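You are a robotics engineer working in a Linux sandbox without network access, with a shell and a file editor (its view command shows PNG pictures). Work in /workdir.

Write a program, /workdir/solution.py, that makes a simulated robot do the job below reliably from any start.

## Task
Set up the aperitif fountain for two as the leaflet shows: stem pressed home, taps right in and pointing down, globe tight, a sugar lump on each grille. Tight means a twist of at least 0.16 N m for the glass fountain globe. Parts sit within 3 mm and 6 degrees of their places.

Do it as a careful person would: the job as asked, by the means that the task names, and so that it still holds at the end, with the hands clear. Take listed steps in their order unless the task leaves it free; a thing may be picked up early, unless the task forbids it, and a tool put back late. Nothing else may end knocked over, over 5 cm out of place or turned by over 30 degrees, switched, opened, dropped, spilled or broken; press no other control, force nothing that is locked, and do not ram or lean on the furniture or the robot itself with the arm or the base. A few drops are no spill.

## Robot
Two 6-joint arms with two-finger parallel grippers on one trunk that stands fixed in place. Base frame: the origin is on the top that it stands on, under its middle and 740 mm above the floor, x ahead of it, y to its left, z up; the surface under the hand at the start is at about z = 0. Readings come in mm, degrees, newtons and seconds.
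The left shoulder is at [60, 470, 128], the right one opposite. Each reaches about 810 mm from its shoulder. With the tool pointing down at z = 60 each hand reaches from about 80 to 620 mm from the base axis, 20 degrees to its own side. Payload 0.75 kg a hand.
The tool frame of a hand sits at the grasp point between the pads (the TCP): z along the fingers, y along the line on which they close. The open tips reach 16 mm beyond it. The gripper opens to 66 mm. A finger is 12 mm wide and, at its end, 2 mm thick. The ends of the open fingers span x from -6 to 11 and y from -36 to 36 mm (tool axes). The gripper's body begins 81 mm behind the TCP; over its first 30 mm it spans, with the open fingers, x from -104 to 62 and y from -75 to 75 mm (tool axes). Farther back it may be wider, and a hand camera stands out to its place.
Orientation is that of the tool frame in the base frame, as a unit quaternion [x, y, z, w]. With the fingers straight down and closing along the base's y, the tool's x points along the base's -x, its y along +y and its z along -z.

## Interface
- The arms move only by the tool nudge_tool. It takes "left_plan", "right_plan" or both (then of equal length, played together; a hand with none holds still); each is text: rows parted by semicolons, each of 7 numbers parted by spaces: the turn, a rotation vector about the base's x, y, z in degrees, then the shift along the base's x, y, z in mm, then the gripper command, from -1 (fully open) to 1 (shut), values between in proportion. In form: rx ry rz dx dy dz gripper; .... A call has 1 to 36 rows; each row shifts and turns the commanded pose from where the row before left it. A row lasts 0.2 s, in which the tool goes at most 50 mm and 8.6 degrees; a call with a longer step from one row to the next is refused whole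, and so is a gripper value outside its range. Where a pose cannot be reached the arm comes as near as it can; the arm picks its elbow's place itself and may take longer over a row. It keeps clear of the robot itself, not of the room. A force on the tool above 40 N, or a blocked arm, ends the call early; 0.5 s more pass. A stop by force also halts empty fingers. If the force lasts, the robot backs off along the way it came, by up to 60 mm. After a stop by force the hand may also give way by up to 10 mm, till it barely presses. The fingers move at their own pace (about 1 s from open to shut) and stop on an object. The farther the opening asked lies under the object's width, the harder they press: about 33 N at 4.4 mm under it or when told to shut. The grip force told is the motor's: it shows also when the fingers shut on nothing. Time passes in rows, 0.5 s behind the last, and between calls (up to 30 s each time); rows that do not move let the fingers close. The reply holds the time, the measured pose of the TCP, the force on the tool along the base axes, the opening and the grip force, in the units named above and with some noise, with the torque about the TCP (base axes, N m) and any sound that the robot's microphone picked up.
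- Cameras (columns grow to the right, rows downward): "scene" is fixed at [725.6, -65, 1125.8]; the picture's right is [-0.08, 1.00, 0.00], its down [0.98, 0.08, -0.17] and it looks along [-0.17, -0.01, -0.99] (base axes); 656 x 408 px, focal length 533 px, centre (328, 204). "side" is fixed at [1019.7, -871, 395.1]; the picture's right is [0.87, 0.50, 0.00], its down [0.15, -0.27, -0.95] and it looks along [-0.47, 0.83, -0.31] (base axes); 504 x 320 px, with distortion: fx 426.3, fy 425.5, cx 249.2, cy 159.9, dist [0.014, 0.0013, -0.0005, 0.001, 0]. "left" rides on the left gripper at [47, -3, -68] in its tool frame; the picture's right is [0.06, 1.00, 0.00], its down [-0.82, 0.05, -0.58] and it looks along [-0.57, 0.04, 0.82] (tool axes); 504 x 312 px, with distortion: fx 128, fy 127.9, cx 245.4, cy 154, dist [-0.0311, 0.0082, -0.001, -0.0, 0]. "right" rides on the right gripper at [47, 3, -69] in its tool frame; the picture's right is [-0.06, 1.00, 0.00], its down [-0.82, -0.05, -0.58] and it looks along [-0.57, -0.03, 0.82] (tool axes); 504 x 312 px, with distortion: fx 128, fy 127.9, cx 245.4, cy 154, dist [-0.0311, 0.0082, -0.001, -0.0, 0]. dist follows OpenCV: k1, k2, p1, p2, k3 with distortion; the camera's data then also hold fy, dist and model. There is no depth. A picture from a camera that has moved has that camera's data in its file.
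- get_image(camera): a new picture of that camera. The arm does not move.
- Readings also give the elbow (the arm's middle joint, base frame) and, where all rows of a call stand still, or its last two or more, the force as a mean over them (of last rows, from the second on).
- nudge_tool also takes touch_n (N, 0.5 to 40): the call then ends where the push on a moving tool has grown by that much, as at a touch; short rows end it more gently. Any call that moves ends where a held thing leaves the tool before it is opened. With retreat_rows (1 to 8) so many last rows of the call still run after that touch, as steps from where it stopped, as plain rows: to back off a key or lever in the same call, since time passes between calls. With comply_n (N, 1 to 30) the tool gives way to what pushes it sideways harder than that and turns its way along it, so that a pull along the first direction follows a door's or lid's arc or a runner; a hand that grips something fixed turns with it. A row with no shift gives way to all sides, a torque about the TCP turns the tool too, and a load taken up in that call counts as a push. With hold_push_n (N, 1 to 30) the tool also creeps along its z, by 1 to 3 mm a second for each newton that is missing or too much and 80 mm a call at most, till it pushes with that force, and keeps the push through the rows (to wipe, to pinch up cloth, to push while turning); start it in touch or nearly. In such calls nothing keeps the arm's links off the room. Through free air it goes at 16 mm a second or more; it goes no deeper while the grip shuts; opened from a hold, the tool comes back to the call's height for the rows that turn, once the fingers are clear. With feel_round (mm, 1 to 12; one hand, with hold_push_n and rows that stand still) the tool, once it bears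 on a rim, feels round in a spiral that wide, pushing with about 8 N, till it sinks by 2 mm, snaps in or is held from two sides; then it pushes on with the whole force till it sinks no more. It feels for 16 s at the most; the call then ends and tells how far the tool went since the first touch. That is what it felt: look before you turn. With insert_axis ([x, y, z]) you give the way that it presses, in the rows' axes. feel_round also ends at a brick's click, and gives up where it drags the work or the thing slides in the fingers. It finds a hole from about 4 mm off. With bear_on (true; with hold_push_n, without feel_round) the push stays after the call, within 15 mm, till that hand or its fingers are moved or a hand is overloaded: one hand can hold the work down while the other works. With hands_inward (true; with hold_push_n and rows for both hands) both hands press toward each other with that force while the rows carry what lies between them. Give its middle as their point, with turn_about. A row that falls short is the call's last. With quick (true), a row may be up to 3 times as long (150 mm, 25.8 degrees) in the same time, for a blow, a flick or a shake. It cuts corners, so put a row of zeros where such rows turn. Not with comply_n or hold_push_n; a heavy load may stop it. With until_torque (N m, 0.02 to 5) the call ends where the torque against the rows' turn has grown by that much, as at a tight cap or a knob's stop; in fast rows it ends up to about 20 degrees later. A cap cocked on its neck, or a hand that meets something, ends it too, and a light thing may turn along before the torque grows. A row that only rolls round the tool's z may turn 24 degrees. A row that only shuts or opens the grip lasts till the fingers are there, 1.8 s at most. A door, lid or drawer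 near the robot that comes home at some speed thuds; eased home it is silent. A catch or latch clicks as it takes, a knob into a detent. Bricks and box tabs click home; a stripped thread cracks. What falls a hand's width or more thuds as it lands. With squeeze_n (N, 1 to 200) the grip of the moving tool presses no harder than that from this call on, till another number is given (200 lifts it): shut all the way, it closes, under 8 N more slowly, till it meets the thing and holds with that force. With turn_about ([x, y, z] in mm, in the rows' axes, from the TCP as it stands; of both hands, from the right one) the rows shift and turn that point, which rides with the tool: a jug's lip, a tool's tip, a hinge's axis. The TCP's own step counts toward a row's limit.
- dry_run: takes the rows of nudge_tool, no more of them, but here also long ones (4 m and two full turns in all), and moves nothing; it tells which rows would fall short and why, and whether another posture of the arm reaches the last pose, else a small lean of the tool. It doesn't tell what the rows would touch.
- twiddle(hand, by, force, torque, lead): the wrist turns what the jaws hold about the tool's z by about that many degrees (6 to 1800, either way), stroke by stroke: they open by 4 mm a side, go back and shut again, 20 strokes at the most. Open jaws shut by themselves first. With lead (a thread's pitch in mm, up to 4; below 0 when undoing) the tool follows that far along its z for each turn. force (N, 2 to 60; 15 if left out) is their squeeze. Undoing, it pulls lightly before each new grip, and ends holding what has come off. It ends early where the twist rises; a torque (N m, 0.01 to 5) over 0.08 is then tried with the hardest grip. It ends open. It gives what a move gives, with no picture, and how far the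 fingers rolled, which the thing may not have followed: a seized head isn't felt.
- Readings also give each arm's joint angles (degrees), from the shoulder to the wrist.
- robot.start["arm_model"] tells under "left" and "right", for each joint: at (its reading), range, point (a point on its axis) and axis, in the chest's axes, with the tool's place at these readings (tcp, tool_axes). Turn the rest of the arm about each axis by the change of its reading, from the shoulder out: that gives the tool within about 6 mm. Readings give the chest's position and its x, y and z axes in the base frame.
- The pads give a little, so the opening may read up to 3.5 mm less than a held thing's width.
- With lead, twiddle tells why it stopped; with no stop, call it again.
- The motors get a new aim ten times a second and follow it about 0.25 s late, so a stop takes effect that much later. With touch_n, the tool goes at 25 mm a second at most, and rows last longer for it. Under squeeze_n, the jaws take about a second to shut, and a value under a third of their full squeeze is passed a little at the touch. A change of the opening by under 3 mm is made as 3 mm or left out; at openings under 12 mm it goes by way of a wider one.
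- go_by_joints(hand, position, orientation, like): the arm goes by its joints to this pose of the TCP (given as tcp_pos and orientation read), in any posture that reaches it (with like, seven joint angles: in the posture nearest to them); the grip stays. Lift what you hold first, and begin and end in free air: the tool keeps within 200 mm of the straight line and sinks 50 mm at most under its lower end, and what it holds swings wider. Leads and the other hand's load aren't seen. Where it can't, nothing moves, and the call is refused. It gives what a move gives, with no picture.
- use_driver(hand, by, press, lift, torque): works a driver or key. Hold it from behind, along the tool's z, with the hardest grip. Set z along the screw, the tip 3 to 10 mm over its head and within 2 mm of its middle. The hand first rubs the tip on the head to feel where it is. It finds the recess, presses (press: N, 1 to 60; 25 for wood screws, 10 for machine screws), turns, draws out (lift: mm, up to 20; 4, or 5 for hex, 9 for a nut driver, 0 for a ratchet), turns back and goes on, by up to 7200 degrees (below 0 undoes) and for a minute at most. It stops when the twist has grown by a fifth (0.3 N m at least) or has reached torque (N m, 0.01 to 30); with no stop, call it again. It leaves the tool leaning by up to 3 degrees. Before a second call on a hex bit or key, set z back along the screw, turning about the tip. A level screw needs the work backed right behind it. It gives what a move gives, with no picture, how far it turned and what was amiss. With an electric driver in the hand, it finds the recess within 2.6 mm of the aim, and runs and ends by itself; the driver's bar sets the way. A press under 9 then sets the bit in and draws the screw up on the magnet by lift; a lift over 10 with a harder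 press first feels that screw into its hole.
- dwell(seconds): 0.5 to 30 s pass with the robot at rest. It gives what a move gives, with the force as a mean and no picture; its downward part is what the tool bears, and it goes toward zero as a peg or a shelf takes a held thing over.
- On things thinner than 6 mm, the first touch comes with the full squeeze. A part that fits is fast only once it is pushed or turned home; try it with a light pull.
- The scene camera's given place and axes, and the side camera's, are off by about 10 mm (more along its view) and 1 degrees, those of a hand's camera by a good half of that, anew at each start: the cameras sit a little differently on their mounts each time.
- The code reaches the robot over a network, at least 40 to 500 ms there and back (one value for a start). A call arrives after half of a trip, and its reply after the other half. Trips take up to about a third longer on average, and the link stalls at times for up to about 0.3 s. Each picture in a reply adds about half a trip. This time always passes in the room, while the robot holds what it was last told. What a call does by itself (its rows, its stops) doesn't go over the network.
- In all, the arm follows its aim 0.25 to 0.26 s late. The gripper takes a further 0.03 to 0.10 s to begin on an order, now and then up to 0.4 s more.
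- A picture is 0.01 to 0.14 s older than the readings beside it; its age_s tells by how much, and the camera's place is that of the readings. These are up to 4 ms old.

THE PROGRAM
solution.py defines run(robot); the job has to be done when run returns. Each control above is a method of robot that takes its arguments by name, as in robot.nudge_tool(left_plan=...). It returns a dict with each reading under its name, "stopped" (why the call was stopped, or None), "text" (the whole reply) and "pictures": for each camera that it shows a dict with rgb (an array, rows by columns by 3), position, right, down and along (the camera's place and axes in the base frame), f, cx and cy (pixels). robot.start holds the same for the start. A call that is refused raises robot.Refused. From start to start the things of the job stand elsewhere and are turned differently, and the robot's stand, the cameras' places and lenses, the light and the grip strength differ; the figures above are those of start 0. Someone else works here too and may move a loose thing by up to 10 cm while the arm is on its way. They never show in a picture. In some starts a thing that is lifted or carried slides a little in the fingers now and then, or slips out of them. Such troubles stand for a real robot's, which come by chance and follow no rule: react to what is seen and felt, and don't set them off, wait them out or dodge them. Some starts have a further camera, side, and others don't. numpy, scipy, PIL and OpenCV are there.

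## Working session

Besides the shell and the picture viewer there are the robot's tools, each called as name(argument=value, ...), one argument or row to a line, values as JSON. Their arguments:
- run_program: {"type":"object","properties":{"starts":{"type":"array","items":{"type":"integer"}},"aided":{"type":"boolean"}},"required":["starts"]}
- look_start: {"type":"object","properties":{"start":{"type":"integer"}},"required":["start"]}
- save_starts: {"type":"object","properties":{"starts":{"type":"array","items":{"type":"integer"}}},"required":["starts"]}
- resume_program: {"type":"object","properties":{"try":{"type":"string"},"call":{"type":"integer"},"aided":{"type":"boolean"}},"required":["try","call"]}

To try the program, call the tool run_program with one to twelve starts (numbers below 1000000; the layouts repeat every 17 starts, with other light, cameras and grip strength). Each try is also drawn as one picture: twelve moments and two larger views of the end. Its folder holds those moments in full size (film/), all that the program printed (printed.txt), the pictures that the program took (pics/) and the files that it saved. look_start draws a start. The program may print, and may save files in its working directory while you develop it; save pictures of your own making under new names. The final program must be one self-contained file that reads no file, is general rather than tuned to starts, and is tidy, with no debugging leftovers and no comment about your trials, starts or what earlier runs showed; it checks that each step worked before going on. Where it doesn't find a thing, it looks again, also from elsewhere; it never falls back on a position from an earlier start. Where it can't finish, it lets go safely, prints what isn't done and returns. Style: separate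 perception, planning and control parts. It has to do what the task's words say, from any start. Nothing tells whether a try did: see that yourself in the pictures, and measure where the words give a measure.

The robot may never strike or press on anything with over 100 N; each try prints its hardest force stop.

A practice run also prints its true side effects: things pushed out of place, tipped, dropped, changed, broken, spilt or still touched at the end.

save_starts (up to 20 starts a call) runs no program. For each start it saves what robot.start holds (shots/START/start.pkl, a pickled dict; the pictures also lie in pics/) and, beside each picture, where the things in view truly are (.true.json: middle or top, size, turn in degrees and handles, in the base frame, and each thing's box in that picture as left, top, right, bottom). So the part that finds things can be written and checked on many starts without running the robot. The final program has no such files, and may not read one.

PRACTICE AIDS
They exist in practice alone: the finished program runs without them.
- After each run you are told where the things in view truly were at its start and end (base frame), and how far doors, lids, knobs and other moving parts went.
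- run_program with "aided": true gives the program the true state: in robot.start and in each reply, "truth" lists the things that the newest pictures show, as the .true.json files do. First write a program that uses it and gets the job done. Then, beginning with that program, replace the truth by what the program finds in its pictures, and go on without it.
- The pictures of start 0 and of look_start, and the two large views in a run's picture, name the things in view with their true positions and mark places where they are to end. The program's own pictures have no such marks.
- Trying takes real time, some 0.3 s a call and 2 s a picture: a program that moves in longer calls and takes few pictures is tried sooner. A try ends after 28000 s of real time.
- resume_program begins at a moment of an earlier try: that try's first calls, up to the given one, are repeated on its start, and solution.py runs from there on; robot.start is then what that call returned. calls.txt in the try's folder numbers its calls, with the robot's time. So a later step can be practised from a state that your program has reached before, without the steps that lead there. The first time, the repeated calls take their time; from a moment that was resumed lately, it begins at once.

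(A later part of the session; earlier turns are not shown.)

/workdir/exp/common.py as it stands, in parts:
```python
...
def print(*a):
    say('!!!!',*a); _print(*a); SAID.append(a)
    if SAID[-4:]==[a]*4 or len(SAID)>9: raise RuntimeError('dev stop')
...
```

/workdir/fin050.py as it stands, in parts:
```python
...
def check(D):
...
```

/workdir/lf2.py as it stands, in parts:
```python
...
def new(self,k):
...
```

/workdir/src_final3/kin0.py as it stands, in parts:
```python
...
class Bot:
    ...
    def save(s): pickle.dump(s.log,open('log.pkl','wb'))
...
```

run_program(
  starts=[313,317,325,326,327,328,329,330,331,332,333,334],
)

```text
start 313: the program ran to its end; ended at 2312 s after 1081 calls; force stops 0; side effects: none; picture: runs/056_start313/film.png
truly, at the start (base frame, mm): marble fountain plinth middle [489.0, 93.0, 19.0], turned 166.0 degrees; aperitif glass middle [632.0, -49.0, 45.0], turned 103.0 degrees; sugar grille middle [582.0, -254.0, 16.0], turned -72.0 degrees; sugar lump middle [569.0, -331.0, 14.0], turned 57.0 degrees; brass fountain tap middle [495.0, -188.0, 18.0], turned 58.0 degrees; black tap key middle [488.0, -65.0, 23.0], turned 143.0 degrees; aperitif glass middle [539.0, 284.0, 49.0], turned -87.0 degrees; sugar grille middle [644.0, 373.0, 14.0], turned 132.0 degrees; sugar lump middle [623.0, 510.0, 14.0], turned 14.0 degrees; brass fountain tap middle [514.0, 450.0, 18.0], turned -174.0 degrees; black tap key middle [520.0, 350.0, 23.0], turned -20.0 degrees; fountain stem middle [437.0, 326.0, 23.0], turned 75.0 degrees; glass fountain globe middle [280.0, -157.0, 47.0], turned -109.0 degrees; aperitif fountain leaflet middle [192.0, 162.0, 133.0], turned 80.0 degrees; board with fountain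 globe middle [506.0, -204.0, 15.0], turned 86.0 degrees; board with fountain stem middle [504.0, 410.0, 15.0], turned 86.0 degrees
truly, at the end (base frame, mm): marble fountain plinth middle [424.0, 93.0, 19.0], turned 107.0 degrees; aperitif glass middle [445.0, 27.0, 61.0], turned 102.0 degrees; sugar grille middle [445.0, 27.0, 103.0], turned -82.0 degrees; sugar lump middle [443.0, 25.0, 110.0], turned 108.0 degrees; brass fountain tap middle [437.0, 53.0, 159.0], turned -71.0 degrees; black tap key middle [446.0, 26.0, 176.0], turned 107.0 degrees; aperitif glass middle [403.0, 160.0, 61.0], turned -82.0 degrees; sugar grille middle [402.0, 160.0, 103.0], turned 69.0 degrees; sugar lump middle [403.0, 159.0, 110.0], turned -72.0 degrees; brass fountain tap middle [411.0, 133.0, 159.0], turned 107.0 degrees; black tap key middle [403.0, 160.0, 176.0], turned 111.0 degrees; fountain stem middle [424.0, 93.0, 104.0], turned 107.0 degrees; glass fountain globe middle [422.0, 92.0, 228.0], turned -148.0 degrees; striped t-shirt middle [326.0, -476.0, 31.0], its own corners (two of the hem, then the upper outer ends) [[292.0, -448.0, 2.0], [350.0, -459.0, 1.0], [412.0, -444.0, 1.0], [278.0, -513.0, 1.0]], the middle of its top edge [390.0, -495.0, 19.0], 20% lying open; board with fountain stem middle [504.0, 410.0, 15.0], turned 86.0 degrees; aperitif fountain leaflet middle [192.0, 162.0, 133.0], turned 80.0 degrees
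Trouble: the key is not where it was.
The fountain is set up.

start 317: the program ran to its end; ended at 2189 s after 1075 calls; force stops 0; side effects: none; picture: runs/056_start317/film.png
truly, at the start (base frame, mm): marble fountain plinth middle [502.0, 6.0, 19.0], turned -158.0 degrees; aperitif glass middle [538.0, -162.0, 49.0], turned 147.0 degrees; sugar grille middle [641.0, -291.0, 16.0], turned 124.0 degrees; sugar lump middle [592.0, -372.0, 14.0], turned -178.0 degrees; brass fountain tap middle [551.0, -292.0, 28.0], turned -86.0 degrees; black tap key middle [543.0, -425.0, 23.0], turned -151.0 degrees; aperitif glass middle [704.0, 233.0, 23.0], turned 91.0 degrees; sugar grille middle [596.0, 380.0, 16.0], turned 147.0 degrees; sugar lump middle [534.0, 464.0, 14.0], turned -65.0 degrees; brass fountain tap middle [506.0, 268.0, 18.0], turned -114.0 degrees; black tap key middle [517.0, 351.0, 23.0], turned 160.0 degrees; fountain stem middle [392.0, 234.0, 20.0], turned 116.0 degrees; glass fountain globe middle [284.0, -273.0, 44.0], turned -59.0 degrees; aperitif fountain leaflet middle [180.0, 97.0, 133.0], turned 93.0 degrees; board with fountain globe middle [527.0, -302.0, 15.0], turned 94.0 degrees; board with fountain stem middle [485.0, 351.0, 15.0], turned 93.0 degrees
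truly, at the end (base frame, mm): marble fountain plinth middle [489.0, 23.0, 19.0], turned -116.0 degrees; aperitif glass middle [459.0, -39.0, 61.0], turned 155.0 degrees; sugar grille middle [458.0, -39.0, 103.0], turned 162.0 degrees; sugar lump middle [458.0, -39.0, 110.0], turned -116.0 degrees; brass fountain tap middle [471.0, -15.0, 159.0], turned -115.0 degrees; black tap key middle [459.0, -40.0, 176.0], turned -115.0 degrees; aperitif glass middle [520.0, 86.0, 61.0], turned 28.0 degrees; sugar grille middle [520.0, 86.0, 103.0], turned 151.0 degrees; sugar lump middle [519.0, 87.0, 110.0], turned -118.0 degrees; brass fountain tap middle [507.0, 61.0, 159.0], turned 63.0 degrees; black tap key middle [521.0, 86.0, 176.0], turned -115.0 degrees; fountain stem middle [489.0, 23.0, 104.0], turned 64.0 degrees; glass fountain globe middle [488.0, 25.0, 228.0], turned 101.0 degrees; striped t-shirt middle [326.0, -576.0, 31.0], its own corners (two of the hem, then the upper outer ends) [[292.0, -548.0, 2.0], [350.0, -559.0, 1.0], [412.0, -544.0, 1.0], [278.0, -613.0, 1.0]], the middle of its top edge [391.0, -595.0, 19.0], 20% lying open; board with fountain stem middle [485.0, 351.0, 15.0], turned 93.0 degrees; board with fountain globe middle [527.0, -302.0, 15.0], turned 94.0 degrees
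Trouble: a thing slipped out of the fingers.
The fountain is set up.

start 325: the program ran to its end; ended at 2429 s after 1103 calls; force stops 0; side effects: none; picture: runs/056_start325/film.png
truly, at the start (base frame, mm): marble fountain plinth middle [533.0, -24.0, 19.0], turned -144.0 degrees; aperitif glass middle [542.0, -211.0, 49.0], turned 144.0 degrees; sugar grille middle [641.0, -307.0, 16.0], turned -99.0 degrees; sugar lump middle [580.0, -426.0, 14.0], turned 151.0 degrees; brass fountain tap middle [558.0, -352.0, 18.0], turned 135.0 degrees; black tap key middle [493.0, -433.0, 23.0], turned -171.0 degrees; aperitif glass middle [604.0, 467.0, 46.0], turned -137.0 degrees; sugar grille middle [605.0, 276.0, 16.0], turned 3.0 degrees; sugar lump middle [607.0, 390.0, 14.0], turned 90.0 degrees; brass fountain tap middle [462.0, 368.0, 18.0], turned -58.0 degrees; black tap key middle [660.0, 359.0, 15.0], turned 16.0 degrees; fountain stem middle [361.0, 328.0, 19.0], turned -93.0 degrees; glass fountain globe middle [412.0, -268.0, 60.0], turned 82.0 degrees; aperitif fountain leaflet middle [167.0, -105.0, 133.0], turned 88.0 degrees; board with fountain stem middle [512.0, 305.0, 15.0], turned 90.0 degrees; board with fountain globe middle [537.0, -311.0, 15.0], turned 90.0 degrees
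truly, at the end (base frame, mm): marble fountain plinth middle [501.0, -6.0, 19.0], turned -104.0 degrees; aperitif glass middle [485.0, -74.0, 61.0], turned 144.0 degrees; sugar grille middle [485.0, -74.0, 103.0], turned -98.0 degrees; sugar lump middle [485.0, -74.0, 110.0], turned -104.0 degrees; brass fountain tap middle [491.0, -47.0, 159.0], turned -103.0 degrees; black tap key middle [485.0, -74.0, 176.0], turned 73.0 degrees; aperitif glass middle [517.0, 61.0, 61.0], turned 139.0 degrees; sugar grille middle [518.0, 61.0, 103.0], turned -18.0 degrees; sugar lump middle [519.0, 63.0, 110.0], turned 76.0 degrees; brass fountain tap middle [512.0, 34.0, 159.0], turned 75.0 degrees; black tap key middle [519.0, 62.0, 176.0], turned 72.0 degrees; fountain stem middle [501.0, -6.0, 104.0], turned 76.0 degrees; glass fountain globe middle [499.0, -6.0, 228.0], turned 173.0 degrees; striped t-shirt middle [326.0, -576.0, 31.0], its own corners (two of the hem, then the upper outer ends) [[292.0, -548.0, 2.0], [350.0, -559.0, 1.0], [412.0, -544.0, 1.0], [278.0, -613.0, 1.0]], the middle of its top edge [391.0, -595.0, 19.0], 20% lying open; board with fountain stem middle [512.0, 305.0, 15.0], turned 90.0 degrees; board with fountain globe middle [537.0, -311.0, 15.0], turned 90.0 degrees
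Trouble: a thing slipped out of the fingers.
Trouble: the globe did not get tight.
The fountain is set up.

start 326: the program ran to its end; ended at 3068 s after 1572 calls; force stops 0; side effects: none; picture: runs/056_start326/film.png
truly, at the start (base frame, mm): marble fountain plinth middle [447.0, 36.0, 19.0], turned -12.0 degrees; aperitif glass middle [512.0, -185.0, 49.0], turned 60.0 degrees; sugar grille middle [639.0, -171.0, 16.0], turned 79.0 degrees; sugar lump middle [595.0, -369.0, 14.0], turned 131.0 degrees; brass fountain tap middle [537.0, -297.0, 28.0], turned -90.0 degrees; black tap key middle [517.0, -478.0, 8.0], turned -10.0 degrees; aperitif glass middle [493.0, 183.0, 49.0], turned 4.0 degrees; sugar grille middle [617.0, 290.0, 16.0], turned 176.0 degrees; sugar lump middle [589.0, 454.0, 11.0], turned 140.0 degrees; brass fountain tap middle [484.0, 411.0, 18.0], turned -60.0 degrees; black tap key middle [577.0, 334.0, 16.0], turned 103.0 degrees; fountain stem middle [404.0, 315.0, 20.0], turned 100.0 degrees; glass fountain globe middle [391.0, -180.0, 60.0], turned 124.0 degrees; striped t-shirt middle [326.0, -576.0, 31.0], its own corners (two of the hem, then the upper outer ends) [[292.0, -548.0, 2.0], [350.0, -559.0, 1.0], [412.0, -544.0, 1.0], [278.0, -613.0, 1.0]], the middle of its top edge [391.0, -595.0, 19.0], 20% lying open; aperitif fountain leaflet middle [193.0, -31.0, 133.0], turned 91.0 degrees; board with fountain stem middle [514.0, 305.0, 15.0], turned 87.0 degrees
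truly, at the end (base frame, mm): marble fountain plinth middle [425.0, 61.0, 19.0], turned 15.0 degrees; aperitif glass middle [358.0, 43.0, 61.0], turned 29.0 degrees; sugar grille middle [358.0, 43.0, 103.0], turned 97.0 degrees; sugar lump middle [357.0, 43.0, 110.0], turned 16.0 degrees; brass fountain tap middle [384.0, 50.0, 159.0], turned -165.0 degrees; black tap key middle [357.0, 43.0, 176.0], turned -165.0 degrees; aperitif glass middle [493.0, 79.0, 61.0], turned 19.0 degrees; sugar grille middle [493.0, 79.0, 103.0], turned 129.0 degrees; sugar lump middle [492.0, 78.0, 110.0], turned 15.0 degrees; brass fountain tap middle [466.0, 72.0, 159.0], turned 15.0 degrees; black tap key middle [494.0, 79.0, 176.0], turned 13.0 degrees; fountain stem middle [425.0, 61.0, 104.0], turned 14.0 degrees; glass fountain globe middle [424.0, 62.0, 228.0], turned 132.0 degrees; striped t-shirt middle [326.0, -576.0, 31.0], its own corners (two of the hem, then the upper outer ends) [[292.0, -548.0, 2.0], [350.0, -559.0, 1.0], [412.0, -544.0, 1.0], [278.0, -613.0, 1.0]], the middle of its top edge [391.0, -595.0, 19.0], 20% lying open; board with fountain stem middle [514.0, 305.0, 15.0], turned 87.0 degrees; board with fountain globe middle [512.0, -305.0, 15.0], turned 90.0 degrees
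Trouble: a thing slipped out of the fingers.
The fountain is set up.

start 327: the program ran to its end; ended at 2190 s after 1048 calls; force stops 0; side effects: none; picture: runs/056_start327/film.png
truly, at the start (base frame, mm): marble fountain plinth middle [491.0, -7.0, 19.0], turned 20.0 degrees; aperitif glass middle [517.0, -180.0, 49.0], turned -59.0 degrees; sugar grille middle [625.0, -291.0, 16.0], turned 61.0 degrees; sugar lump middle [642.0, -360.0, 14.0], turned 40.0 degrees; brass fountain tap middle [508.0, -281.0, 18.0], turned -109.0 degrees; black tap key middle [383.0, -359.0, 23.0], turned -83.0 degrees; aperitif glass middle [545.0, 195.0, 49.0], turned -132.0 degrees; sugar grille middle [657.0, 278.0, 16.0], turned 90.0 degrees; sugar lump middle [635.0, 421.0, 14.0], turned -34.0 degrees; brass fountain tap middle [510.0, 326.0, 24.0], turned 168.0 degrees; black tap key middle [472.0, 402.0, 23.0], turned 79.0 degrees; fountain stem middle [411.0, 326.0, 19.0], turned -109.0 degrees; glass fountain globe middle [272.0, -266.0, 46.0], turned -100.0 degrees; aperitif fountain leaflet middle [165.0, 37.0, 133.0], turned 90.0 degrees; striped t-shirt middle [326.0, -576.0, 31.0], its own corners (two of the hem, then the upper outer ends) [[292.0, -548.0, 2.0], [350.0, -559.0, 1.0], [412.0, -544.0, 1.0], [278.0, -613.0, 1.0]], the middle of its top edge [390.0, -595.0, 19.0], 20% lying open; board with fountain stem middle [524.0, 300.0, 15.0], turned 89.0 degrees
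truly, at the end (base frame, mm): marble fountain plinth middle [469.0, 16.0, 19.0], turned 47.0 degrees; aperitif glass middle [421.0, -35.0, 61.0], turned -46.0 degrees; sugar grille middle [422.0, -35.0, 103.0], turned 26.0 degrees; sugar lump middle [421.0, -34.0, 110.0], turned 47.0 degrees; brass fountain tap middle [440.0, -14.0, 159.0], turned -134.0 degrees; black tap key middle [420.0, -35.0, 176.0], turned 46.0 degrees; aperitif glass middle [516.0, 67.0, 61.0], turned 125.0 degrees; sugar grille middle [516.0, 67.0, 103.0], turned 62.0 degrees; sugar lump middle [515.0, 68.0, 110.0], turned -132.0 degrees; brass fountain tap middle [497.0, 47.0, 159.0], turned 47.0 degrees; black tap key middle [517.0, 68.0, 176.0], turned -134.0 degrees; fountain stem middle [469.0, 16.0, 104.0], turned 47.0 degrees; glass fountain globe middle [467.0, 15.0, 228.0], turned -152.0 degrees; striped t-shirt middle [326.0, -576.0, 31.0], its own corners (two of the hem, then the upper outer ends) [[292.0, -548.0, 2.0], [350.0, -559.0, 1.0], [412.0, -544.0, 1.0], [278.0, -613.0, 1.0]], the middle of its top edge [390.0, -595.0, 19.0], 20% lying open; board with fountain globe middle [513.0, -293.0, 15.0], turned 88.0 degrees; board with fountain stem middle [524.0, 300.0, 15.0], turned 89.0 degrees
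The fountain is set up.

start 328: the program ran to its end; ended at 2308 s after 1110 calls; force stops 0; side effects: none; picture: runs/056_start328/film.png
truly, at the start (base frame, mm): marble fountain plinth middle [534.0, 84.0, 19.0], turned 16.0 degrees; aperitif glass middle [356.0, -52.0, 45.0], turned 99.0 degrees; sugar grille middle [643.0, -242.0, 16.0], turned 15.0 degrees; sugar lump middle [596.0, -333.0, 14.0], turned -88.0 degrees; brass fountain tap middle [486.0, -288.0, 18.0], turned -45.0 degrees; black tap key middle [483.0, -144.0, 23.0], turned -129.0 degrees; aperitif glass middle [610.0, 265.0, 49.0], turned -18.0 degrees; sugar grille middle [655.0, 358.0, 14.0], turned -77.0 degrees; sugar lump middle [586.0, 424.0, 14.0], turned -42.0 degrees; brass fountain tap middle [518.0, 377.0, 18.0], turned -112.0 degrees; black tap key middle [396.0, 252.0, 15.0], turned -7.0 degrees; fountain stem middle [374.0, 320.0, 19.0], turned -123.0 degrees; glass fountain globe middle [278.0, -172.0, 44.0], turned 52.0 degrees; aperitif fountain leaflet middle [178.0, 139.0, 133.0], turned 89.0 degrees; striped t-shirt middle [326.0, -476.0, 31.0], its own corners (two of the hem, then the upper outer ends) [[292.0, -448.0, 2.0], [350.0, -459.0, 1.0], [412.0, -444.0, 1.0], [278.0, -513.0, 1.0]], the middle of its top edge [391.0, -495.0, 19.0], 20% lying open; board with fountain stem middle [512.0, 405.0, 15.0], turned 90.0 degrees
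truly, at the end (base frame, mm): marble fountain plinth middle [445.0, 95.0, 19.0], turned 84.0 degrees; aperitif glass middle [438.0, 26.0, 61.0], turned 77.0 degrees; sugar grille middle [438.0, 26.0, 103.0], turned 58.0 degrees; sugar lump middle [438.0, 26.0, 110.0], turned -97.0 degrees; brass fountain tap middle [441.0, 53.0, 159.0], turned -95.0 degrees; black tap key middle [439.0, 25.0, 176.0], turned 83.0 degrees; aperitif glass middle [453.0, 165.0, 61.0], turned -67.0 degrees; sugar grille middle [452.0, 165.0, 103.0], turned 156.0 degrees; sugar lump middle [452.0, 164.0, 110.0], turned -95.0 degrees; brass fountain tap middle [450.0, 137.0, 159.0], turned 85.0 degrees; black tap key middle [452.0, 166.0, 176.0], turned 81.0 degrees; fountain stem middle [445.0, 95.0, 104.0], turned 83.0 degrees; glass fountain globe middle [445.0, 97.0, 228.0], turned 87.0 degrees; striped t-shirt middle [326.0, -476.0, 31.0], its own corners (two of the hem, then the upper outer ends) [[292.0, -448.0, 2.0], [350.0, -459.0, 1.0], [412.0, -444.0, 1.0], [278.0, -513.0, 1.0]], the middle of its top edge [391.0, -495.0, 19.0], 20% lying open; board with fountain stem middle [512.0, 405.0, 15.0], turned 90.0 degrees; aperitif fountain leaflet middle [178.0, 139.0, 133.0], turned 89.0 degrees
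Trouble: a thing slipped out of the fingers.
Trouble: the key is not where it was.
Trouble: the key is not where it was.
The fountain is set up.

start 329: the program ran to its end; ended at 2610 s after 1135 calls; force stops 0; side effects: none; picture: runs/056_start329/film.png
truly, at the start (base frame, mm): marble fountain plinth middle [546.0, 57.0, 19.0], turned 6.0 degrees; aperitif glass middle [599.0, -79.0, 49.0], turned 176.0 degrees; sugar grille middle [603.0, -251.0, 16.0], turned 53.0 degrees; sugar lump middle [608.0, -339.0, 14.0], turned 15.0 degrees; brass fountain tap middle [492.0, -205.0, 18.0], turned -44.0 degrees; black tap key middle [505.0, -285.0, 23.0], turned -143.0 degrees; aperitif glass middle [603.0, 259.0, 46.0], turned 69.0 degrees; sugar grille middle [621.0, 448.0, 16.0], turned -24.0 degrees; sugar lump middle [603.0, 528.0, 14.0], turned 116.0 degrees; brass fountain tap middle [503.0, 395.0, 18.0], turned 45.0 degrees; black tap key middle [441.0, 488.0, 23.0], turned -16.0 degrees; fountain stem middle [377.0, 409.0, 19.0], turned -129.0 degrees; glass fountain globe middle [315.0, -177.0, 44.0], turned 114.0 degrees; aperitif fountain leaflet middle [186.0, -1.0, 133.0], turned 89.0 degrees; board with fountain globe middle [512.0, -205.0, 15.0], turned 90.0 degrees; board with fountain stem middle [510.0, 428.0, 15.0], turned 86.0 degrees
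truly, at the end (base frame, mm): marble fountain plinth middle [450.0, 76.0, 19.0], turned 22.0 degrees; aperitif glass middle [385.0, 51.0, 61.0], turned -145.0 degrees; sugar grille middle [385.0, 51.0, 103.0], turned 94.0 degrees; sugar lump middle [385.0, 50.0, 110.0], turned 21.0 degrees; brass fountain tap middle [411.0, 60.0, 159.0], turned -157.0 degrees; black tap key middle [385.0, 49.0, 176.0], turned -159.0 degrees; aperitif glass middle [514.0, 102.0, 61.0], turned 58.0 degrees; sugar grille middle [514.0, 103.0, 103.0], turned -53.0 degrees; sugar lump middle [513.0, 103.0, 110.0], turned 23.0 degrees; brass fountain tap middle [489.0, 93.0, 159.0], turned 22.0 degrees; black tap key middle [515.0, 104.0, 176.0], turned 22.0 degrees; fountain stem middle [450.0, 76.0, 104.0], turned 24.0 degrees; glass fountain globe middle [451.0, 77.0, 228.0], turned 36.0 degrees; striped t-shirt middle [326.0, -476.0, 31.0], its own corners (two of the hem, then the upper outer ends) [[292.0, -448.0, 2.0], [350.0, -459.0, 1.0], [412.0, -444.0, 1.0], [278.0, -513.0, 1.0]], the middle of its top edge [391.0, -495.0, 19.0], 20% lying open; board with fountain stem middle [510.0, 428.0, 15.0], turned 86.0 degrees; board with fountain globe middle [512.0, -205.0, 15.0], turned 90.0 degrees
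The fountain is set up.

start 330: the program ran to its end; ended at 1996 s after 933 calls; force stops 0; side effects: none; picture: runs/056_start330/film.png
truly, at the start (base frame, mm): marble fountain plinth middle [489.0, 93.0, 19.0], turned 166.0 degrees; aperitif glass middle [632.0, -49.0, 45.0], turned 103.0 degrees; sugar grille middle [582.0, -254.0, 16.0], turned -72.0 degrees; sugar lump middle [569.0, -330.0, 14.0], turned 57.0 degrees; brass fountain tap middle [495.0, -188.0, 18.0], turned 58.0 degrees; black tap key middle [488.0, -64.0, 23.0], turned 143.0 degrees; aperitif glass middle [539.0, 284.0, 49.0], turned -87.0 degrees; sugar grille middle [644.0, 374.0, 14.0], turned 132.0 degrees; sugar lump middle [623.0, 510.0, 14.0], turned 14.0 degrees; brass fountain tap middle [514.0, 450.0, 18.0], turned -174.0 degrees; black tap key middle [520.0, 350.0, 23.0], turned -20.0 degrees; fountain stem middle [437.0, 326.0, 23.0], turned 75.0 degrees; glass fountain globe middle [280.0, -157.0, 47.0], turned -109.0 degrees; aperitif fountain leaflet middle [192.0, 162.0, 133.0], turned 80.0 degrees; board with fountain globe middle [506.0, -204.0, 15.0], turned 86.0 degrees; board with fountain stem middle [504.0, 410.0, 15.0], turned 86.0 degrees
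truly, at the end (base frame, mm): marble fountain plinth middle [409.0, 94.0, 19.0], turned 105.0 degrees; aperitif glass middle [427.0, 27.0, 61.0], turned 133.0 degrees; sugar grille middle [427.0, 27.0, 103.0], turned -68.0 degrees; sugar lump middle [426.0, 27.0, 110.0], turned 105.0 degrees; brass fountain tap middle [420.0, 53.0, 159.0], turned -74.0 degrees; black tap key middle [428.0, 26.0, 176.0], turned 106.0 degrees; aperitif glass middle [390.0, 162.0, 61.0], turned 145.0 degrees; sugar grille middle [390.0, 163.0, 103.0], turned 146.0 degrees; sugar lump middle [390.0, 163.0, 110.0], turned -74.0 degrees; brass fountain tap middle [398.0, 135.0, 159.0], turned 104.0 degrees; black tap key middle [391.0, 163.0, 176.0], turned 106.0 degrees; fountain stem middle [409.0, 94.0, 104.0], turned 105.0 degrees; glass fountain globe middle [408.0, 93.0, 228.0], turned -116.0 degrees; striped t-shirt middle [326.0, -476.0, 31.0], its own corners (two of the hem, then the upper outer ends) [[292.0, -448.0, 2.0], [350.0, -459.0, 1.0], [412.0, -444.0, 1.0], [278.0, -513.0, 1.0]], the middle of its top edge [391.0, -495.0, 19.0], 20% lying open; board with fountain stem middle [504.0, 410.0, 15.0], turned 86.0 degrees; aperitif fountain leaflet middle [192.0, 162.0, 133.0], turned 80.0 degrees
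The fountain is set up.

start 331: the program ran to its end; ended at 2065 s after 957 calls; force stops 0; side effects: none; picture: runs/056_start331/film.png
truly, at the start (base frame, mm): marble fountain plinth middle [538.0, 87.0, 19.0], turned 1.0 degrees; aperitif glass middle [635.0, -301.0, 49.0], turned 1.0 degrees; sugar grille middle [609.0, -212.0, 16.0], turned 86.0 degrees; sugar lump middle [562.0, -372.0, 9.0], turned -12.0 degrees; brass fountain tap middle [540.0, -199.0, 28.0], turned -94.0 degrees; black tap key middle [517.0, -274.0, 23.0], turned 72.0 degrees; aperitif glass middle [588.0, 304.0, 49.0], turned -179.0 degrees; sugar grille middle [633.0, 487.0, 15.0], turned 77.0 degrees; sugar lump middle [596.0, 564.0, 13.0], turned 142.0 degrees; brass fountain tap middle [500.0, 408.0, 18.0], turned 134.0 degrees; black tap key middle [569.0, 440.0, 23.0], turned 144.0 degrees; fountain stem middle [377.0, 389.0, 19.0], turned 112.0 degrees; glass fountain globe middle [415.0, -146.0, 60.0], turned -145.0 degrees; striped t-shirt middle [326.0, -476.0, 31.0], its own corners (two of the hem, then the upper outer ends) [[292.0, -448.0, 2.0], [350.0, -459.0, 1.0], [412.0, -444.0, 1.0], [278.0, -513.0, 1.0]], the middle of its top edge [391.0, -495.0, 19.0], 20% lying open; board with fountain stem middle [512.0, 390.0, 15.0], turned 104.0 degrees; aperitif fountain leaflet middle [183.0, 102.0, 133.0], turned 86.0 degrees
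truly, at the end (base frame, mm): marble fountain plinth middle [441.0, 66.0, 19.0], turned 25.0 degrees; aperitif glass middle [378.0, 37.0, 61.0], turned -27.0 degrees; sugar grille middle [378.0, 37.0, 103.0], turned 107.0 degrees; sugar lump middle [377.0, 36.0, 110.0], turned -155.0 degrees; brass fountain tap middle [403.0, 48.0, 159.0], turned -156.0 degrees; black tap key middle [377.0, 36.0, 176.0], turned 26.0 degrees; aperitif glass middle [505.0, 95.0, 61.0], turned 68.0 degrees; sugar grille middle [504.0, 96.0, 103.0], turned -53.0 degrees; sugar lump middle [504.0, 96.0, 110.0], turned 25.0 degrees; brass fountain tap middle [479.0, 84.0, 159.0], turned 26.0 degrees; black tap key middle [504.0, 97.0, 176.0], turned 30.0 degrees; fountain stem middle [441.0, 66.0, 104.0], turned 25.0 degrees; glass fountain globe middle [440.0, 65.0, 228.0], turned -124.0 degrees; striped t-shirt middle [326.0, -476.0, 31.0], its own corners (two of the hem, then the upper outer ends) [[292.0, -448.0, 2.0], [350.0, -459.0, 1.0], [412.0, -444.0, 1.0], [278.0, -513.0, 1.0]], the middle of its top edge [391.0, -495.0, 19.0], 20% lying open; board with fountain stem middle [512.0, 390.0, 15.0], turned 104.0 degrees; board with fountain globe middle [514.0, -205.0, 15.0], turned 86.0 degrees
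Trouble: the plinth is not where it was.
Trouble: a thing slipped out of the fingers.
The fountain is set up.

start 332: the program ran to its end; ended at 2399 s after 1068 calls; force stops 0; side effects: none; picture: runs/056_start332/film.png
truly, at the start (base frame, mm): marble fountain plinth middle [479.0, -17.0, 19.0], turned -10.0 degrees; aperitif glass middle [496.0, -152.0, 49.0], turned 179.0 degrees; sugar grille middle [613.0, -261.0, 16.0], turned 171.0 degrees; sugar lump middle [629.0, -384.0, 14.0], turned 114.0 degrees; brass fountain tap middle [458.0, -356.0, 18.0], turned 50.0 degrees; black tap key middle [596.0, -462.0, 15.0], turned -41.0 degrees; aperitif glass middle [669.0, 196.0, 46.0], turned -110.0 degrees; sugar grille middle [610.0, 338.0, 16.0], turned -100.0 degrees; sugar lump middle [630.0, 415.0, 14.0], turned -138.0 degrees; brass fountain tap middle [530.0, 245.0, 18.0], turned -90.0 degrees; black tap key middle [491.0, 402.0, 23.0], turned -39.0 degrees; fountain stem middle [413.0, 217.0, 20.0], turned 124.0 degrees; glass fountain globe middle [343.0, -304.0, 52.0], turned 147.0 degrees; aperitif fountain leaflet middle [175.0, 90.0, 133.0], turned 88.0 degrees; board with fountain stem middle [533.0, 321.0, 15.0], turned 82.0 degrees; board with fountain globe middle [506.0, -291.0, 15.0], turned 90.0 degrees
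truly, at the end (base frame, mm): marble fountain plinth middle [461.0, 4.0, 19.0], turned -56.0 degrees; aperitif glass middle [501.0, -54.0, 61.0], turned -100.0 degrees; sugar grille middle [500.0, -54.0, 103.0], turned -173.0 degrees; sugar lump middle [499.0, -56.0, 110.0], turned 124.0 degrees; brass fountain tap middle [485.0, -32.0, 159.0], turned -55.0 degrees; black tap key middle [501.0, -55.0, 176.0], turned -59.0 degrees; aperitif glass middle [422.0, 61.0, 61.0], turned 136.0 degrees; sugar grille middle [422.0, 61.0, 103.0], turned 153.0 degrees; sugar lump middle [422.0, 64.0, 110.0], turned 126.0 degrees; brass fountain tap middle [438.0, 38.0, 159.0], turned 124.0 degrees; black tap key middle [422.0, 62.0, 176.0], turned -52.0 degrees; fountain stem middle [461.0, 4.0, 104.0], turned 123.0 degrees; glass fountain globe middle [461.0, 2.0, 228.0], turned -98.0 degrees; striped t-shirt middle [326.0, -576.0, 31.0], its own corners (two of the hem, then the upper outer ends) [[292.0, -548.0, 2.0], [350.0, -559.0, 1.0], [412.0, -544.0, 1.0], [278.0, -613.0, 1.0]], the middle of its top edge [391.0, -595.0, 19.0], 20% lying open; board with fountain globe middle [506.0, -291.0, 15.0], turned 90.0 degrees; board with fountain stem middle [534.0, 321.0, 15.0], turned 82.0 degrees
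Trouble: the fingers did not get hold of the glass as planned.
The fountain is set up.

start 333: the program ran to its end; ended at 1909 s after 937 calls; force stops 0; side effects: none; picture: runs/056_start333/film.png
truly, at the start (base frame, mm): marble fountain plinth middle [546.0, -11.0, 19.0], turned -28.0 degrees; aperitif glass middle [636.0, -445.0, 49.0], turned 91.0 degrees; sugar grille middle [614.0, -315.0, 16.0], turned 90.0 degrees; sugar lump middle [602.0, -390.0, 14.0], turned -72.0 degrees; brass fountain tap middle [549.0, -196.0, 17.0], turned -69.0 degrees; black tap key middle [502.0, -430.0, 23.0], turned 7.0 degrees; aperitif glass middle [516.0, 440.0, 49.0], turned -124.0 degrees; sugar grille middle [652.0, 242.0, 15.0], turned -163.0 degrees; sugar lump middle [623.0, 393.0, 14.0], turned 50.0 degrees; brass fountain tap middle [497.0, 270.0, 18.0], turned -104.0 degrees; black tap key middle [619.0, 146.0, 15.0], turned 133.0 degrees; fountain stem middle [408.0, 213.0, 20.0], turned 74.0 degrees; glass fountain globe middle [390.0, -220.0, 60.0], turned 170.0 degrees; striped t-shirt middle [326.0, -576.0, 31.0], its own corners (two of the hem, then the upper outer ends) [[292.0, -548.0, 2.0], [350.0, -559.0, 1.0], [412.0, -544.0, 1.0], [278.0, -613.0, 1.0]], the middle of its top edge [391.0, -595.0, 19.0], 20% lying open
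truly, at the end (base frame, mm): marble fountain plinth middle [485.0, -30.0, 19.0], turned -72.0 degrees; aperitif glass middle [508.0, -96.0, 61.0], turned 123.0 degrees; sugar grille middle [507.0, -96.0, 103.0], turned 91.0 degrees; sugar lump middle [509.0, -96.0, 110.0], turned 108.0 degrees; brass fountain tap middle [499.0, -70.0, 159.0], turned -72.0 degrees; black tap key middle [508.0, -97.0, 176.0], turned 110.0 degrees; aperitif glass middle [463.0, 36.0, 61.0], turned 179.0 degrees; sugar grille middle [464.0, 36.0, 103.0], turned 163.0 degrees; sugar lump middle [463.0, 35.0, 110.0], turned -71.0 degrees; brass fountain tap middle [472.0, 10.0, 159.0], turned 108.0 degrees; black tap key middle [463.0, 37.0, 176.0], turned 109.0 degrees; fountain stem middle [485.0, -30.0, 104.0], turned 109.0 degrees; glass fountain globe middle [484.0, -30.0, 228.0], turned -171.0 degrees; striped t-shirt middle [326.0, -576.0, 31.0], its own corners (two of the hem, then the upper outer ends) [[292.0, -548.0, 2.0], [350.0, -559.0, 1.0], [412.0, -544.0, 1.0], [278.0, -613.0, 1.0]], the middle of its top edge [391.0, -595.0, 19.0], 20% lying open; board with fountain globe middle [519.0, -316.0, 15.0], turned 90.0 degrees; board with fountain stem middle [512.0, 305.0, 15.0], turned 90.0 degrees
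The fountain is set up.

start 334: the program ran to its end; ended at 2402 s after 1143 calls; force stops 0; side effects: none; picture: runs/056_start334/film.png
truly, at the start (base frame, mm): marble fountain plinth middle [502.0, 6.0, 19.0], turned -158.0 degrees; aperitif glass middle [538.0, -162.0, 49.0], turned 147.0 degrees; sugar grille middle [641.0, -291.0, 16.0], turned 124.0 degrees; sugar lump middle [592.0, -372.0, 14.0], turned -178.0 degrees; brass fountain tap middle [551.0, -293.0, 28.0], turned -86.0 degrees; black tap key middle [543.0, -425.0, 23.0], turned -151.0 degrees; aperitif glass middle [704.0, 232.0, 23.0], turned 91.0 degrees; sugar grille middle [596.0, 380.0, 16.0], turned 147.0 degrees; sugar lump middle [535.0, 463.0, 14.0], turned -65.0 degrees; brass fountain tap middle [506.0, 268.0, 18.0], turned -114.0 degrees; black tap key middle [518.0, 350.0, 23.0], turned 160.0 degrees; fountain stem middle [392.0, 234.0, 20.0], turned 116.0 degrees; glass fountain globe middle [284.0, -273.0, 44.0], turned -59.0 degrees; aperitif fountain leaflet middle [180.0, 97.0, 133.0], turned 93.0 degrees; board with fountain globe middle [527.0, -302.0, 15.0], turned 94.0 degrees; board with fountain stem middle [485.0, 351.0, 15.0], turned 92.0 degrees
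truly, at the end (base frame, mm): marble fountain plinth middle [486.0, 23.0, 19.0], turned -115.0 degrees; aperitif glass middle [456.0, -39.0, 61.0], turned 154.0 degrees; sugar grille middle [456.0, -39.0, 103.0], turned 143.0 degrees; sugar lump middle [456.0, -40.0, 110.0], turned -116.0 degrees; brass fountain tap middle [467.0, -16.0, 159.0], turned -114.0 degrees; black tap key middle [456.0, -42.0, 176.0], turned -118.0 degrees; aperitif glass middle [515.0, 87.0, 61.0], turned 22.0 degrees; sugar grille middle [516.0, 86.0, 103.0], turned 144.0 degrees; sugar lump middle [515.0, 88.0, 110.0], turned -115.0 degrees; brass fountain tap middle [504.0, 62.0, 159.0], turned 65.0 degrees; black tap key middle [516.0, 88.0, 176.0], turned 65.0 degrees; fountain stem middle [486.0, 23.0, 104.0], turned 64.0 degrees; glass fountain globe middle [485.0, 25.0, 228.0], turned 111.0 degrees; striped t-shirt middle [326.0, -576.0, 31.0], its own corners (two of the hem, then the upper outer ends) [[292.0, -548.0, 2.0], [350.0, -559.0, 1.0], [412.0, -544.0, 1.0], [278.0, -613.0, 1.0]], the middle of its top edge [390.0, -595.0, 19.0], 20% lying open; board with fountain stem middle [485.0, 351.0, 15.0], turned 92.0 degrees; board with fountain globe middle [526.0, -302.0, 15.0], turned 94.0 degrees
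Trouble: the fingers did not get hold of the key as planned.
Trouble: the key is not where it was.
The fountain is set up.
```

```bash
cd /workdir && cat fin050.py | sed -n 1,200p | grep -v '^ *[0-9][0-9][0-9]:' ; tail -5 fin051.py | cut -c1-200; ls runs/056_start334
```

```text
import numpy as np
# true end poses as told: plinth | glass grille lump tap key (x2) | stem globe ; x y z yaw
D={
K=[('glass',70,61),('grille',70,103),('lump',70,110),('tap',42,159),('key',70,176)]*2+[('stem',0,104),('globe',0,228)]
def check(D):
  for s,t in D.items():
    p,*T=[np.array(x.split(),float) for x in t.split('|')]; a=np.radians(p[3]); R=np.array([[np.cos(a),np.sin(a)],[-np.sin(a),np.cos(a)]])
    E=[]
    for (k,x0,z0),q in zip(K,T):
        xy=R@(q[:2]-p[:2]); e=np.linalg.norm([abs(xy[0])-x0,xy[1],q[2]-z0]); y=(q[3]-p[3]+90)%180-90 if k in('stem','lump','tap','key') else 0
        E.append((k,e,abs(y)))
    w=max(E,key=lambda e:e[1]); v=max(E,key=lambda e:e[2])
    print(s,'worst %.1f mm (%s), %d deg (%s)'%(w[1],w[0],v[2],v[0]),'|',' '.join('%s%.1f'%(k[:3],e) for k,e,y in E))
if __name__=='__main__': check(D)
321:"468 -15 19 90|468 -86 61 -57|467 -86 103 -62|468 -85 110 -89|469 -58 159 -89|470 -86 176 -89|469 54 61 42|469 53 103 -37|468 53 110 90|469 27 159 89|469 55 176 -92|468 -15 104 90|467 -16 228 -158
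322:"486 -22 19 122|523 -82 61 -34|523 -82 103 85|522 -81 110 121|509 -57 159 -57|524 -81 176 -59|449 37 61 -145|450 37 103 -24|449 39 110 -58|464 14 159 121|449 38 176 -57|486 -22 104 -58|487 -21 228
323:"483 -34 19 -56|523 -92 61 161|523 -92 103 -161|521 -92 110 123|507 -69 159 -55|523 -92 176 127|444 25 61 38|445 24 103 86|444 26 110 -57|460 1 159 124|444 25 176 121|483 -34 104 -56|482 -33 228 1
324:"451 -61 19 152|514 -93 61 100|514 -93 103 162|514 -93 110 151|489 -80 159 -28|514 -94 176 -29|390 -28 61 -126|390 -28 103 -74|389 -27 110 151|413 -42 159 152|388 -28 176 -28|451 -61 104 -26|451 -
check(D)
calls.txt
film
film.png
pics
printed.txt
solution.py
```

View /workdir/runs/056_start334/film.png

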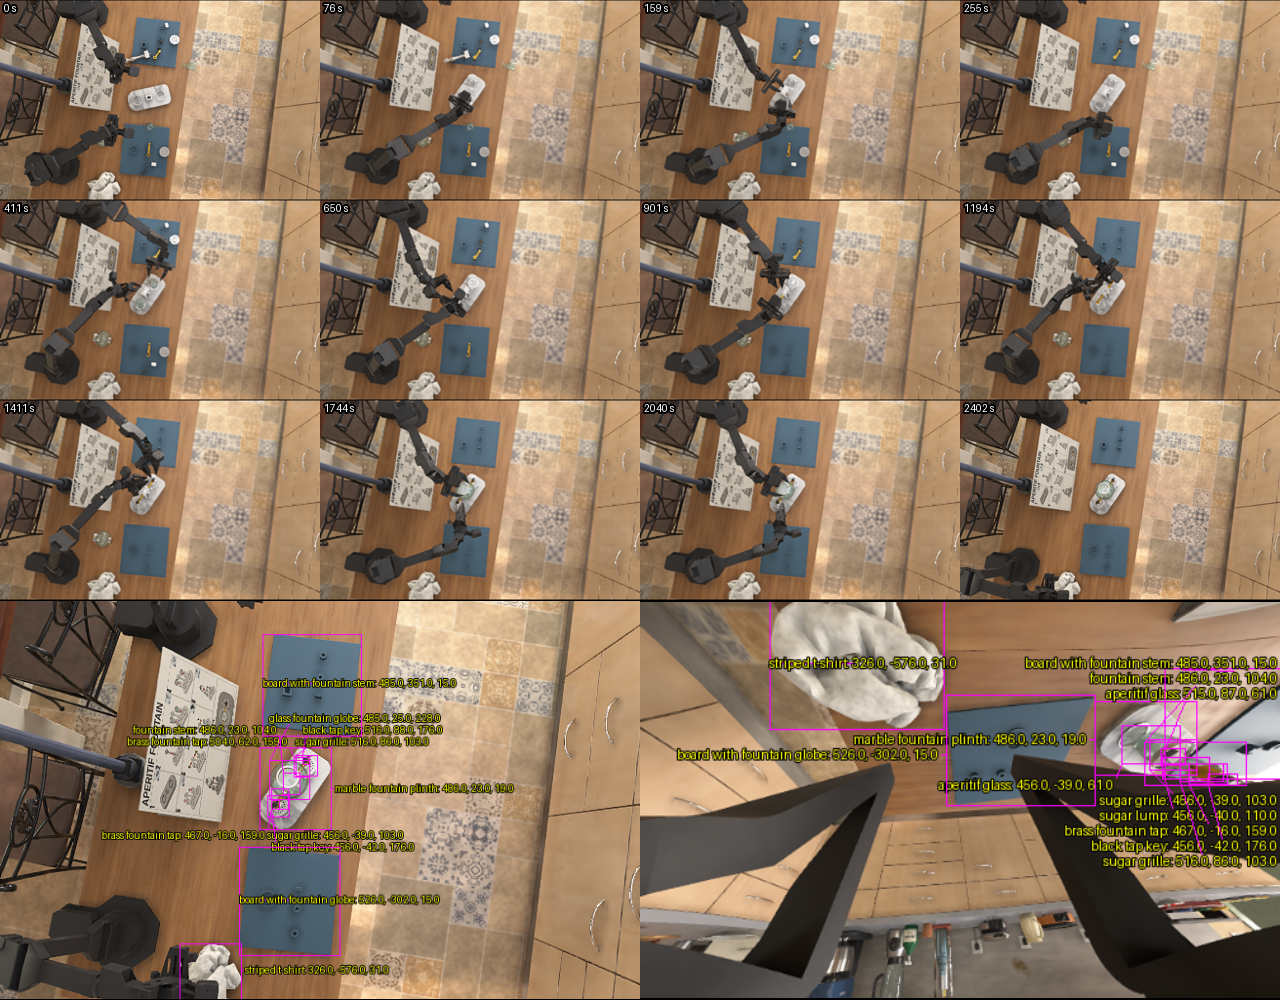

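```bash
cd /workdir && cat > fin056.py <<'EOF'
from fin050 import check
D={
313:"424 93 19 107|445 27 61 102|445 27 103 -82|443 25 110 108|437 53 159 -71|446 26 176 107|403 160 61 -82|402 160 103 69|403 159 110 -72|411 133 159 107|403 160 176 111|424 93 104 107|422 92 228 -148",
317:"489 23 19 -116|459 -39 61 155|458 -39 103 162|458 -39 110 -116|471 -15 159 -115|459 -40 176 -115|520 86 61 28|520 86 103 151|519 87 110 -118|507 61 159 63|521 86 176 -115|489 23 104 64|488 25 228 101",
325:"501 -6 19 -104|485 -74 61 144|485 -74 103 -98|485 -74 110 -104|491 -47 159 -103|485 -74 176 73|517 61 61 139|518 61 103 -18|519 63 110 76|512 34 159 75|519 62 176 72|501 -6 104 76|499 -6 228 173",
326:"425 61 19 15|358 43 61 29|358 43 103 97|357 43 110 16|384 50 159 -165|357 43 176 -165|493 79 61 19|493 79 103 129|492 78 110 15|466 72 159 15|494 79 176 13|425 61 104 14|424 62 228 132",
327:"469 16 19 47|421 -35 61 -46|422 -35 103 26|421 -34 110 47|440 -14 159 -134|420 -35 176 46|516 67 61 125|516 67 103 62|515 68 110 -132|497 47 159 47|517 68 176 -134|469 16 104 47|467 15 228 -152",
328:"445 95 19 84|438 26 61 77|438 26 103 58|438 26 110 -97|441 53 159 -95|439 25 176 83|453 165 61 -67|452 165 103 156|452 164 110 -95|450 137 159 85|452 166 176 81|445 95 104 83|445 97 228 87",
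329:"450 76 19 22|385 51 61 -145|385 51 103 94|385 50 110 21|411 60 159 -157|385 49 176 -159|514 102 61 58|514 103 103 -53|513 103 110 23|489 93 159 22|515 104 176 22|450 76 104 24|451 77 228 36",
330:"409 94 19 105|427 27 61 133|427 27 103 -68|426 27 110 105|420 53 159 -74|428 26 176 106|390 162 61 145|390 163 103 146|390 163 110 -74|398 135 159 104|391 163 176 106|409 94 104 105|408 93 228 -116",
331:"441 66 19 25|378 37 61 -27|378 37 103 107|377 36 110 -155|403 48 159 -156|377 36 176 26|505 95 61 68|504 96 103 -53|504 96 110 25|479 84 159 26|504 97 176 30|441 66 104 25|440 65 228 -124",
332:"461 4 19 -56|501 -54 61 -100|500 -54 103 -173|499 -56 110 124|485 -32 159 -55|501 -55 176 -59|422 61 61 136|422 61 103 153|422 64 110 126|438 38 159 124|422 62 176 -52|461 4 104 123|461 2 228 -98",
333:"485 -30 19 -72|508 -96 61 123|507 -96 103 91|509 -96 110 108|499 -70 159 -72|508 -97 176 110|463 36 61 179|464 36 103 163|463 35 110 -71|472 10 159 108|463 37 176 109|485 -30 104 109|484 -30 228 -171",
334:"486 23 19 -115|456 -39 61 154|456 -39 103 143|456 -40 110 -116|467 -16 159 -114|456 -42 176 -118|515 87 61 22|516 86 103 144|515 88 110 -115|504 62 159 65|516 88 176 65|486 23 104 64|485 25 228 111",
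}
check(D)
EOF
python3 fin056.py; cmp solution.py runs/056_start334/solution.py && cmp solution.py solution_final3.py && echo same; for s in 313 317 325 326 327 328 329 330 331 332 333 334; do echo "$s: $(grep -ic 'thud' runs/056_start$s/calls.txt) thuds, $(grep -ic 'crack\|shatter\|broke' runs/056_start$s/calls.txt) cracks"; done; head -3 runs/056_start325/calls.txt | cut -c1-200; grep -n -i "start [0-9]\|trial\|earlier run\|debug\|TODO" solution.py | head
```

```text
313 worst 2.2 mm (globe), 4 deg (key) | gla1.1 gri1.1 lum1.8 tap0.7 key1.5 gla0.5 gri1.5 lum1.1 tap0.7 key0.5 ste0.0 glo2.2
317 worst 2.2 mm (globe), 2 deg (lump) | gla1.1 gri1.0 lum1.0 tap0.5 key0.7 gla0.3 gri0.3 lum1.3 tap0.5 key1.3 ste0.0 glo2.2
325 worst 2.0 mm (globe), 4 deg (key) | gla0.9 gri0.9 lum0.9 tap0.3 key0.9 gla1.3 gri0.9 lum1.5 tap1.1 key1.1 ste0.0 glo2.0
326 worst 1.4 mm (globe), 2 deg (key) | gla0.6 gri0.6 lum0.4 tap0.5 key0.4 gla0.4 gri0.4 lum1.3 tap0.5 key1.4 ste0.0 glo1.4
327 worst 2.2 mm (globe), 1 deg (tap) | gla0.3 gri0.8 lum1.2 tap0.8 key1.3 gla0.8 gri0.8 lum1.9 tap0.7 key0.8 ste0.0 glo2.2
328 worst 2.0 mm (globe), 3 deg (key) | gla0.7 gri0.7 lum0.7 tap0.5 key1.4 gla0.8 gri0.5 lum0.7 tap0.7 key1.4 ste0.0 glo2.0
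329 worst 2.1 mm (lump), 2 deg (stem) | gla1.2 gri1.2 lum0.2 tap0.3 key0.8 gla0.9 gri1.2 lum2.1 tap1.3 key1.8 ste0.0 glo1.4
330 worst 1.6 mm (grille), 1 deg (tap) | gla0.6 gri0.6 lum1.3 tap0.5 key1.0 gla1.0 gri1.6 lum1.6 tap0.5 key1.4 ste0.0 glo1.4
331 worst 1.5 mm (key), 5 deg (key) | gla0.7 gri0.7 lum0.7 tap0.3 key0.7 gla0.8 gri0.6 lum0.6 tap0.3 key1.5 ste0.0 glo1.4
332 worst 2.3 mm (lump), 4 deg (key) | gla0.9 gri0.1 lum2.3 tap1.3 key1.3 gla1.0 gri1.0 lum2.0 tap1.0 key0.1 ste0.0 glo2.0
333 worst 2.4 mm (lump), 2 deg (key) | gla1.5 gri0.7 lum2.4 tap1.0 key1.4 gla0.7 gri0.9 lum1.6 tap0.1 key0.6 ste0.0 glo1.0
334 worst 2.2 mm (globe), 3 deg (key) | gla1.5 gri1.5 lum0.6 tap1.6 key1.6 gla0.8 gri0.6 lum1.7 tap1.0 key1.6 ste0.0 glo2.2
same
313: 0 thuds, 0 cracks
317: 0 thuds, 0 cracks
325: 0 thuds, 0 cracks
326: 0 thuds, 0 cracks
327: 0 thuds, 0 cracks
328: 0 thuds, 0 cracks
329: 0 thuds, 0 cracks
330: 0 thuds, 0 cracks
331: 0 thuds, 0 cracks
332: 0 thuds, 0 cracks
333: 0 thuds, 0 cracks
334: 0 thuds, 0 cracks
1 2.0 s go_by_joints
2 3.9 s go_by_joints
3 4.0 s get_image
```

```bash
cd /workdir && python3 - <<'EOF'
from PIL import Image, ImageDraw
import glob
S=[313,317,325,326,327,328,329,330,331,332,333,334]
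W=Image.new('RGB',(4*400,3*400))
for i,s in enumerate(S):
    f=sorted(glob.glob(f'runs/056_start{s}/film/*'))
    if i==0: print(f)
    im=Image.open(f'runs/056_start{s}/film.png').convert('RGB').crop((960,400,1280,600)).resize((640,400),Image.LANCZOS).crop((80,0,480,400))
    ImageDraw.Draw(im).text((4,4),str(s),fill=(255,255,0))
    W.paste(im,(i%4*400,i//4*400))
W.save('/workdir/ends056.png')
EOF
```

```text
['runs/056_start313/film/00_0s.png', 'runs/056_start313/film/01_76s.png', 'runs/056_start313/film/02_133s.png', 'runs/056_start313/film/03_234s.png', 'runs/056_start313/film/04_379s.png', 'runs/056_start313/film/05_596s.png', 'runs/056_start313/film/06_802s.png', 'runs/056_start313/film/07_1121s.png', 'runs/056_start313/film/08_1347s.png', 'runs/056_start313/film/09_1663s.png', 'runs/056_start313/film/10_1944s.png', 'runs/056_start313/film/11_2312s.png']
```

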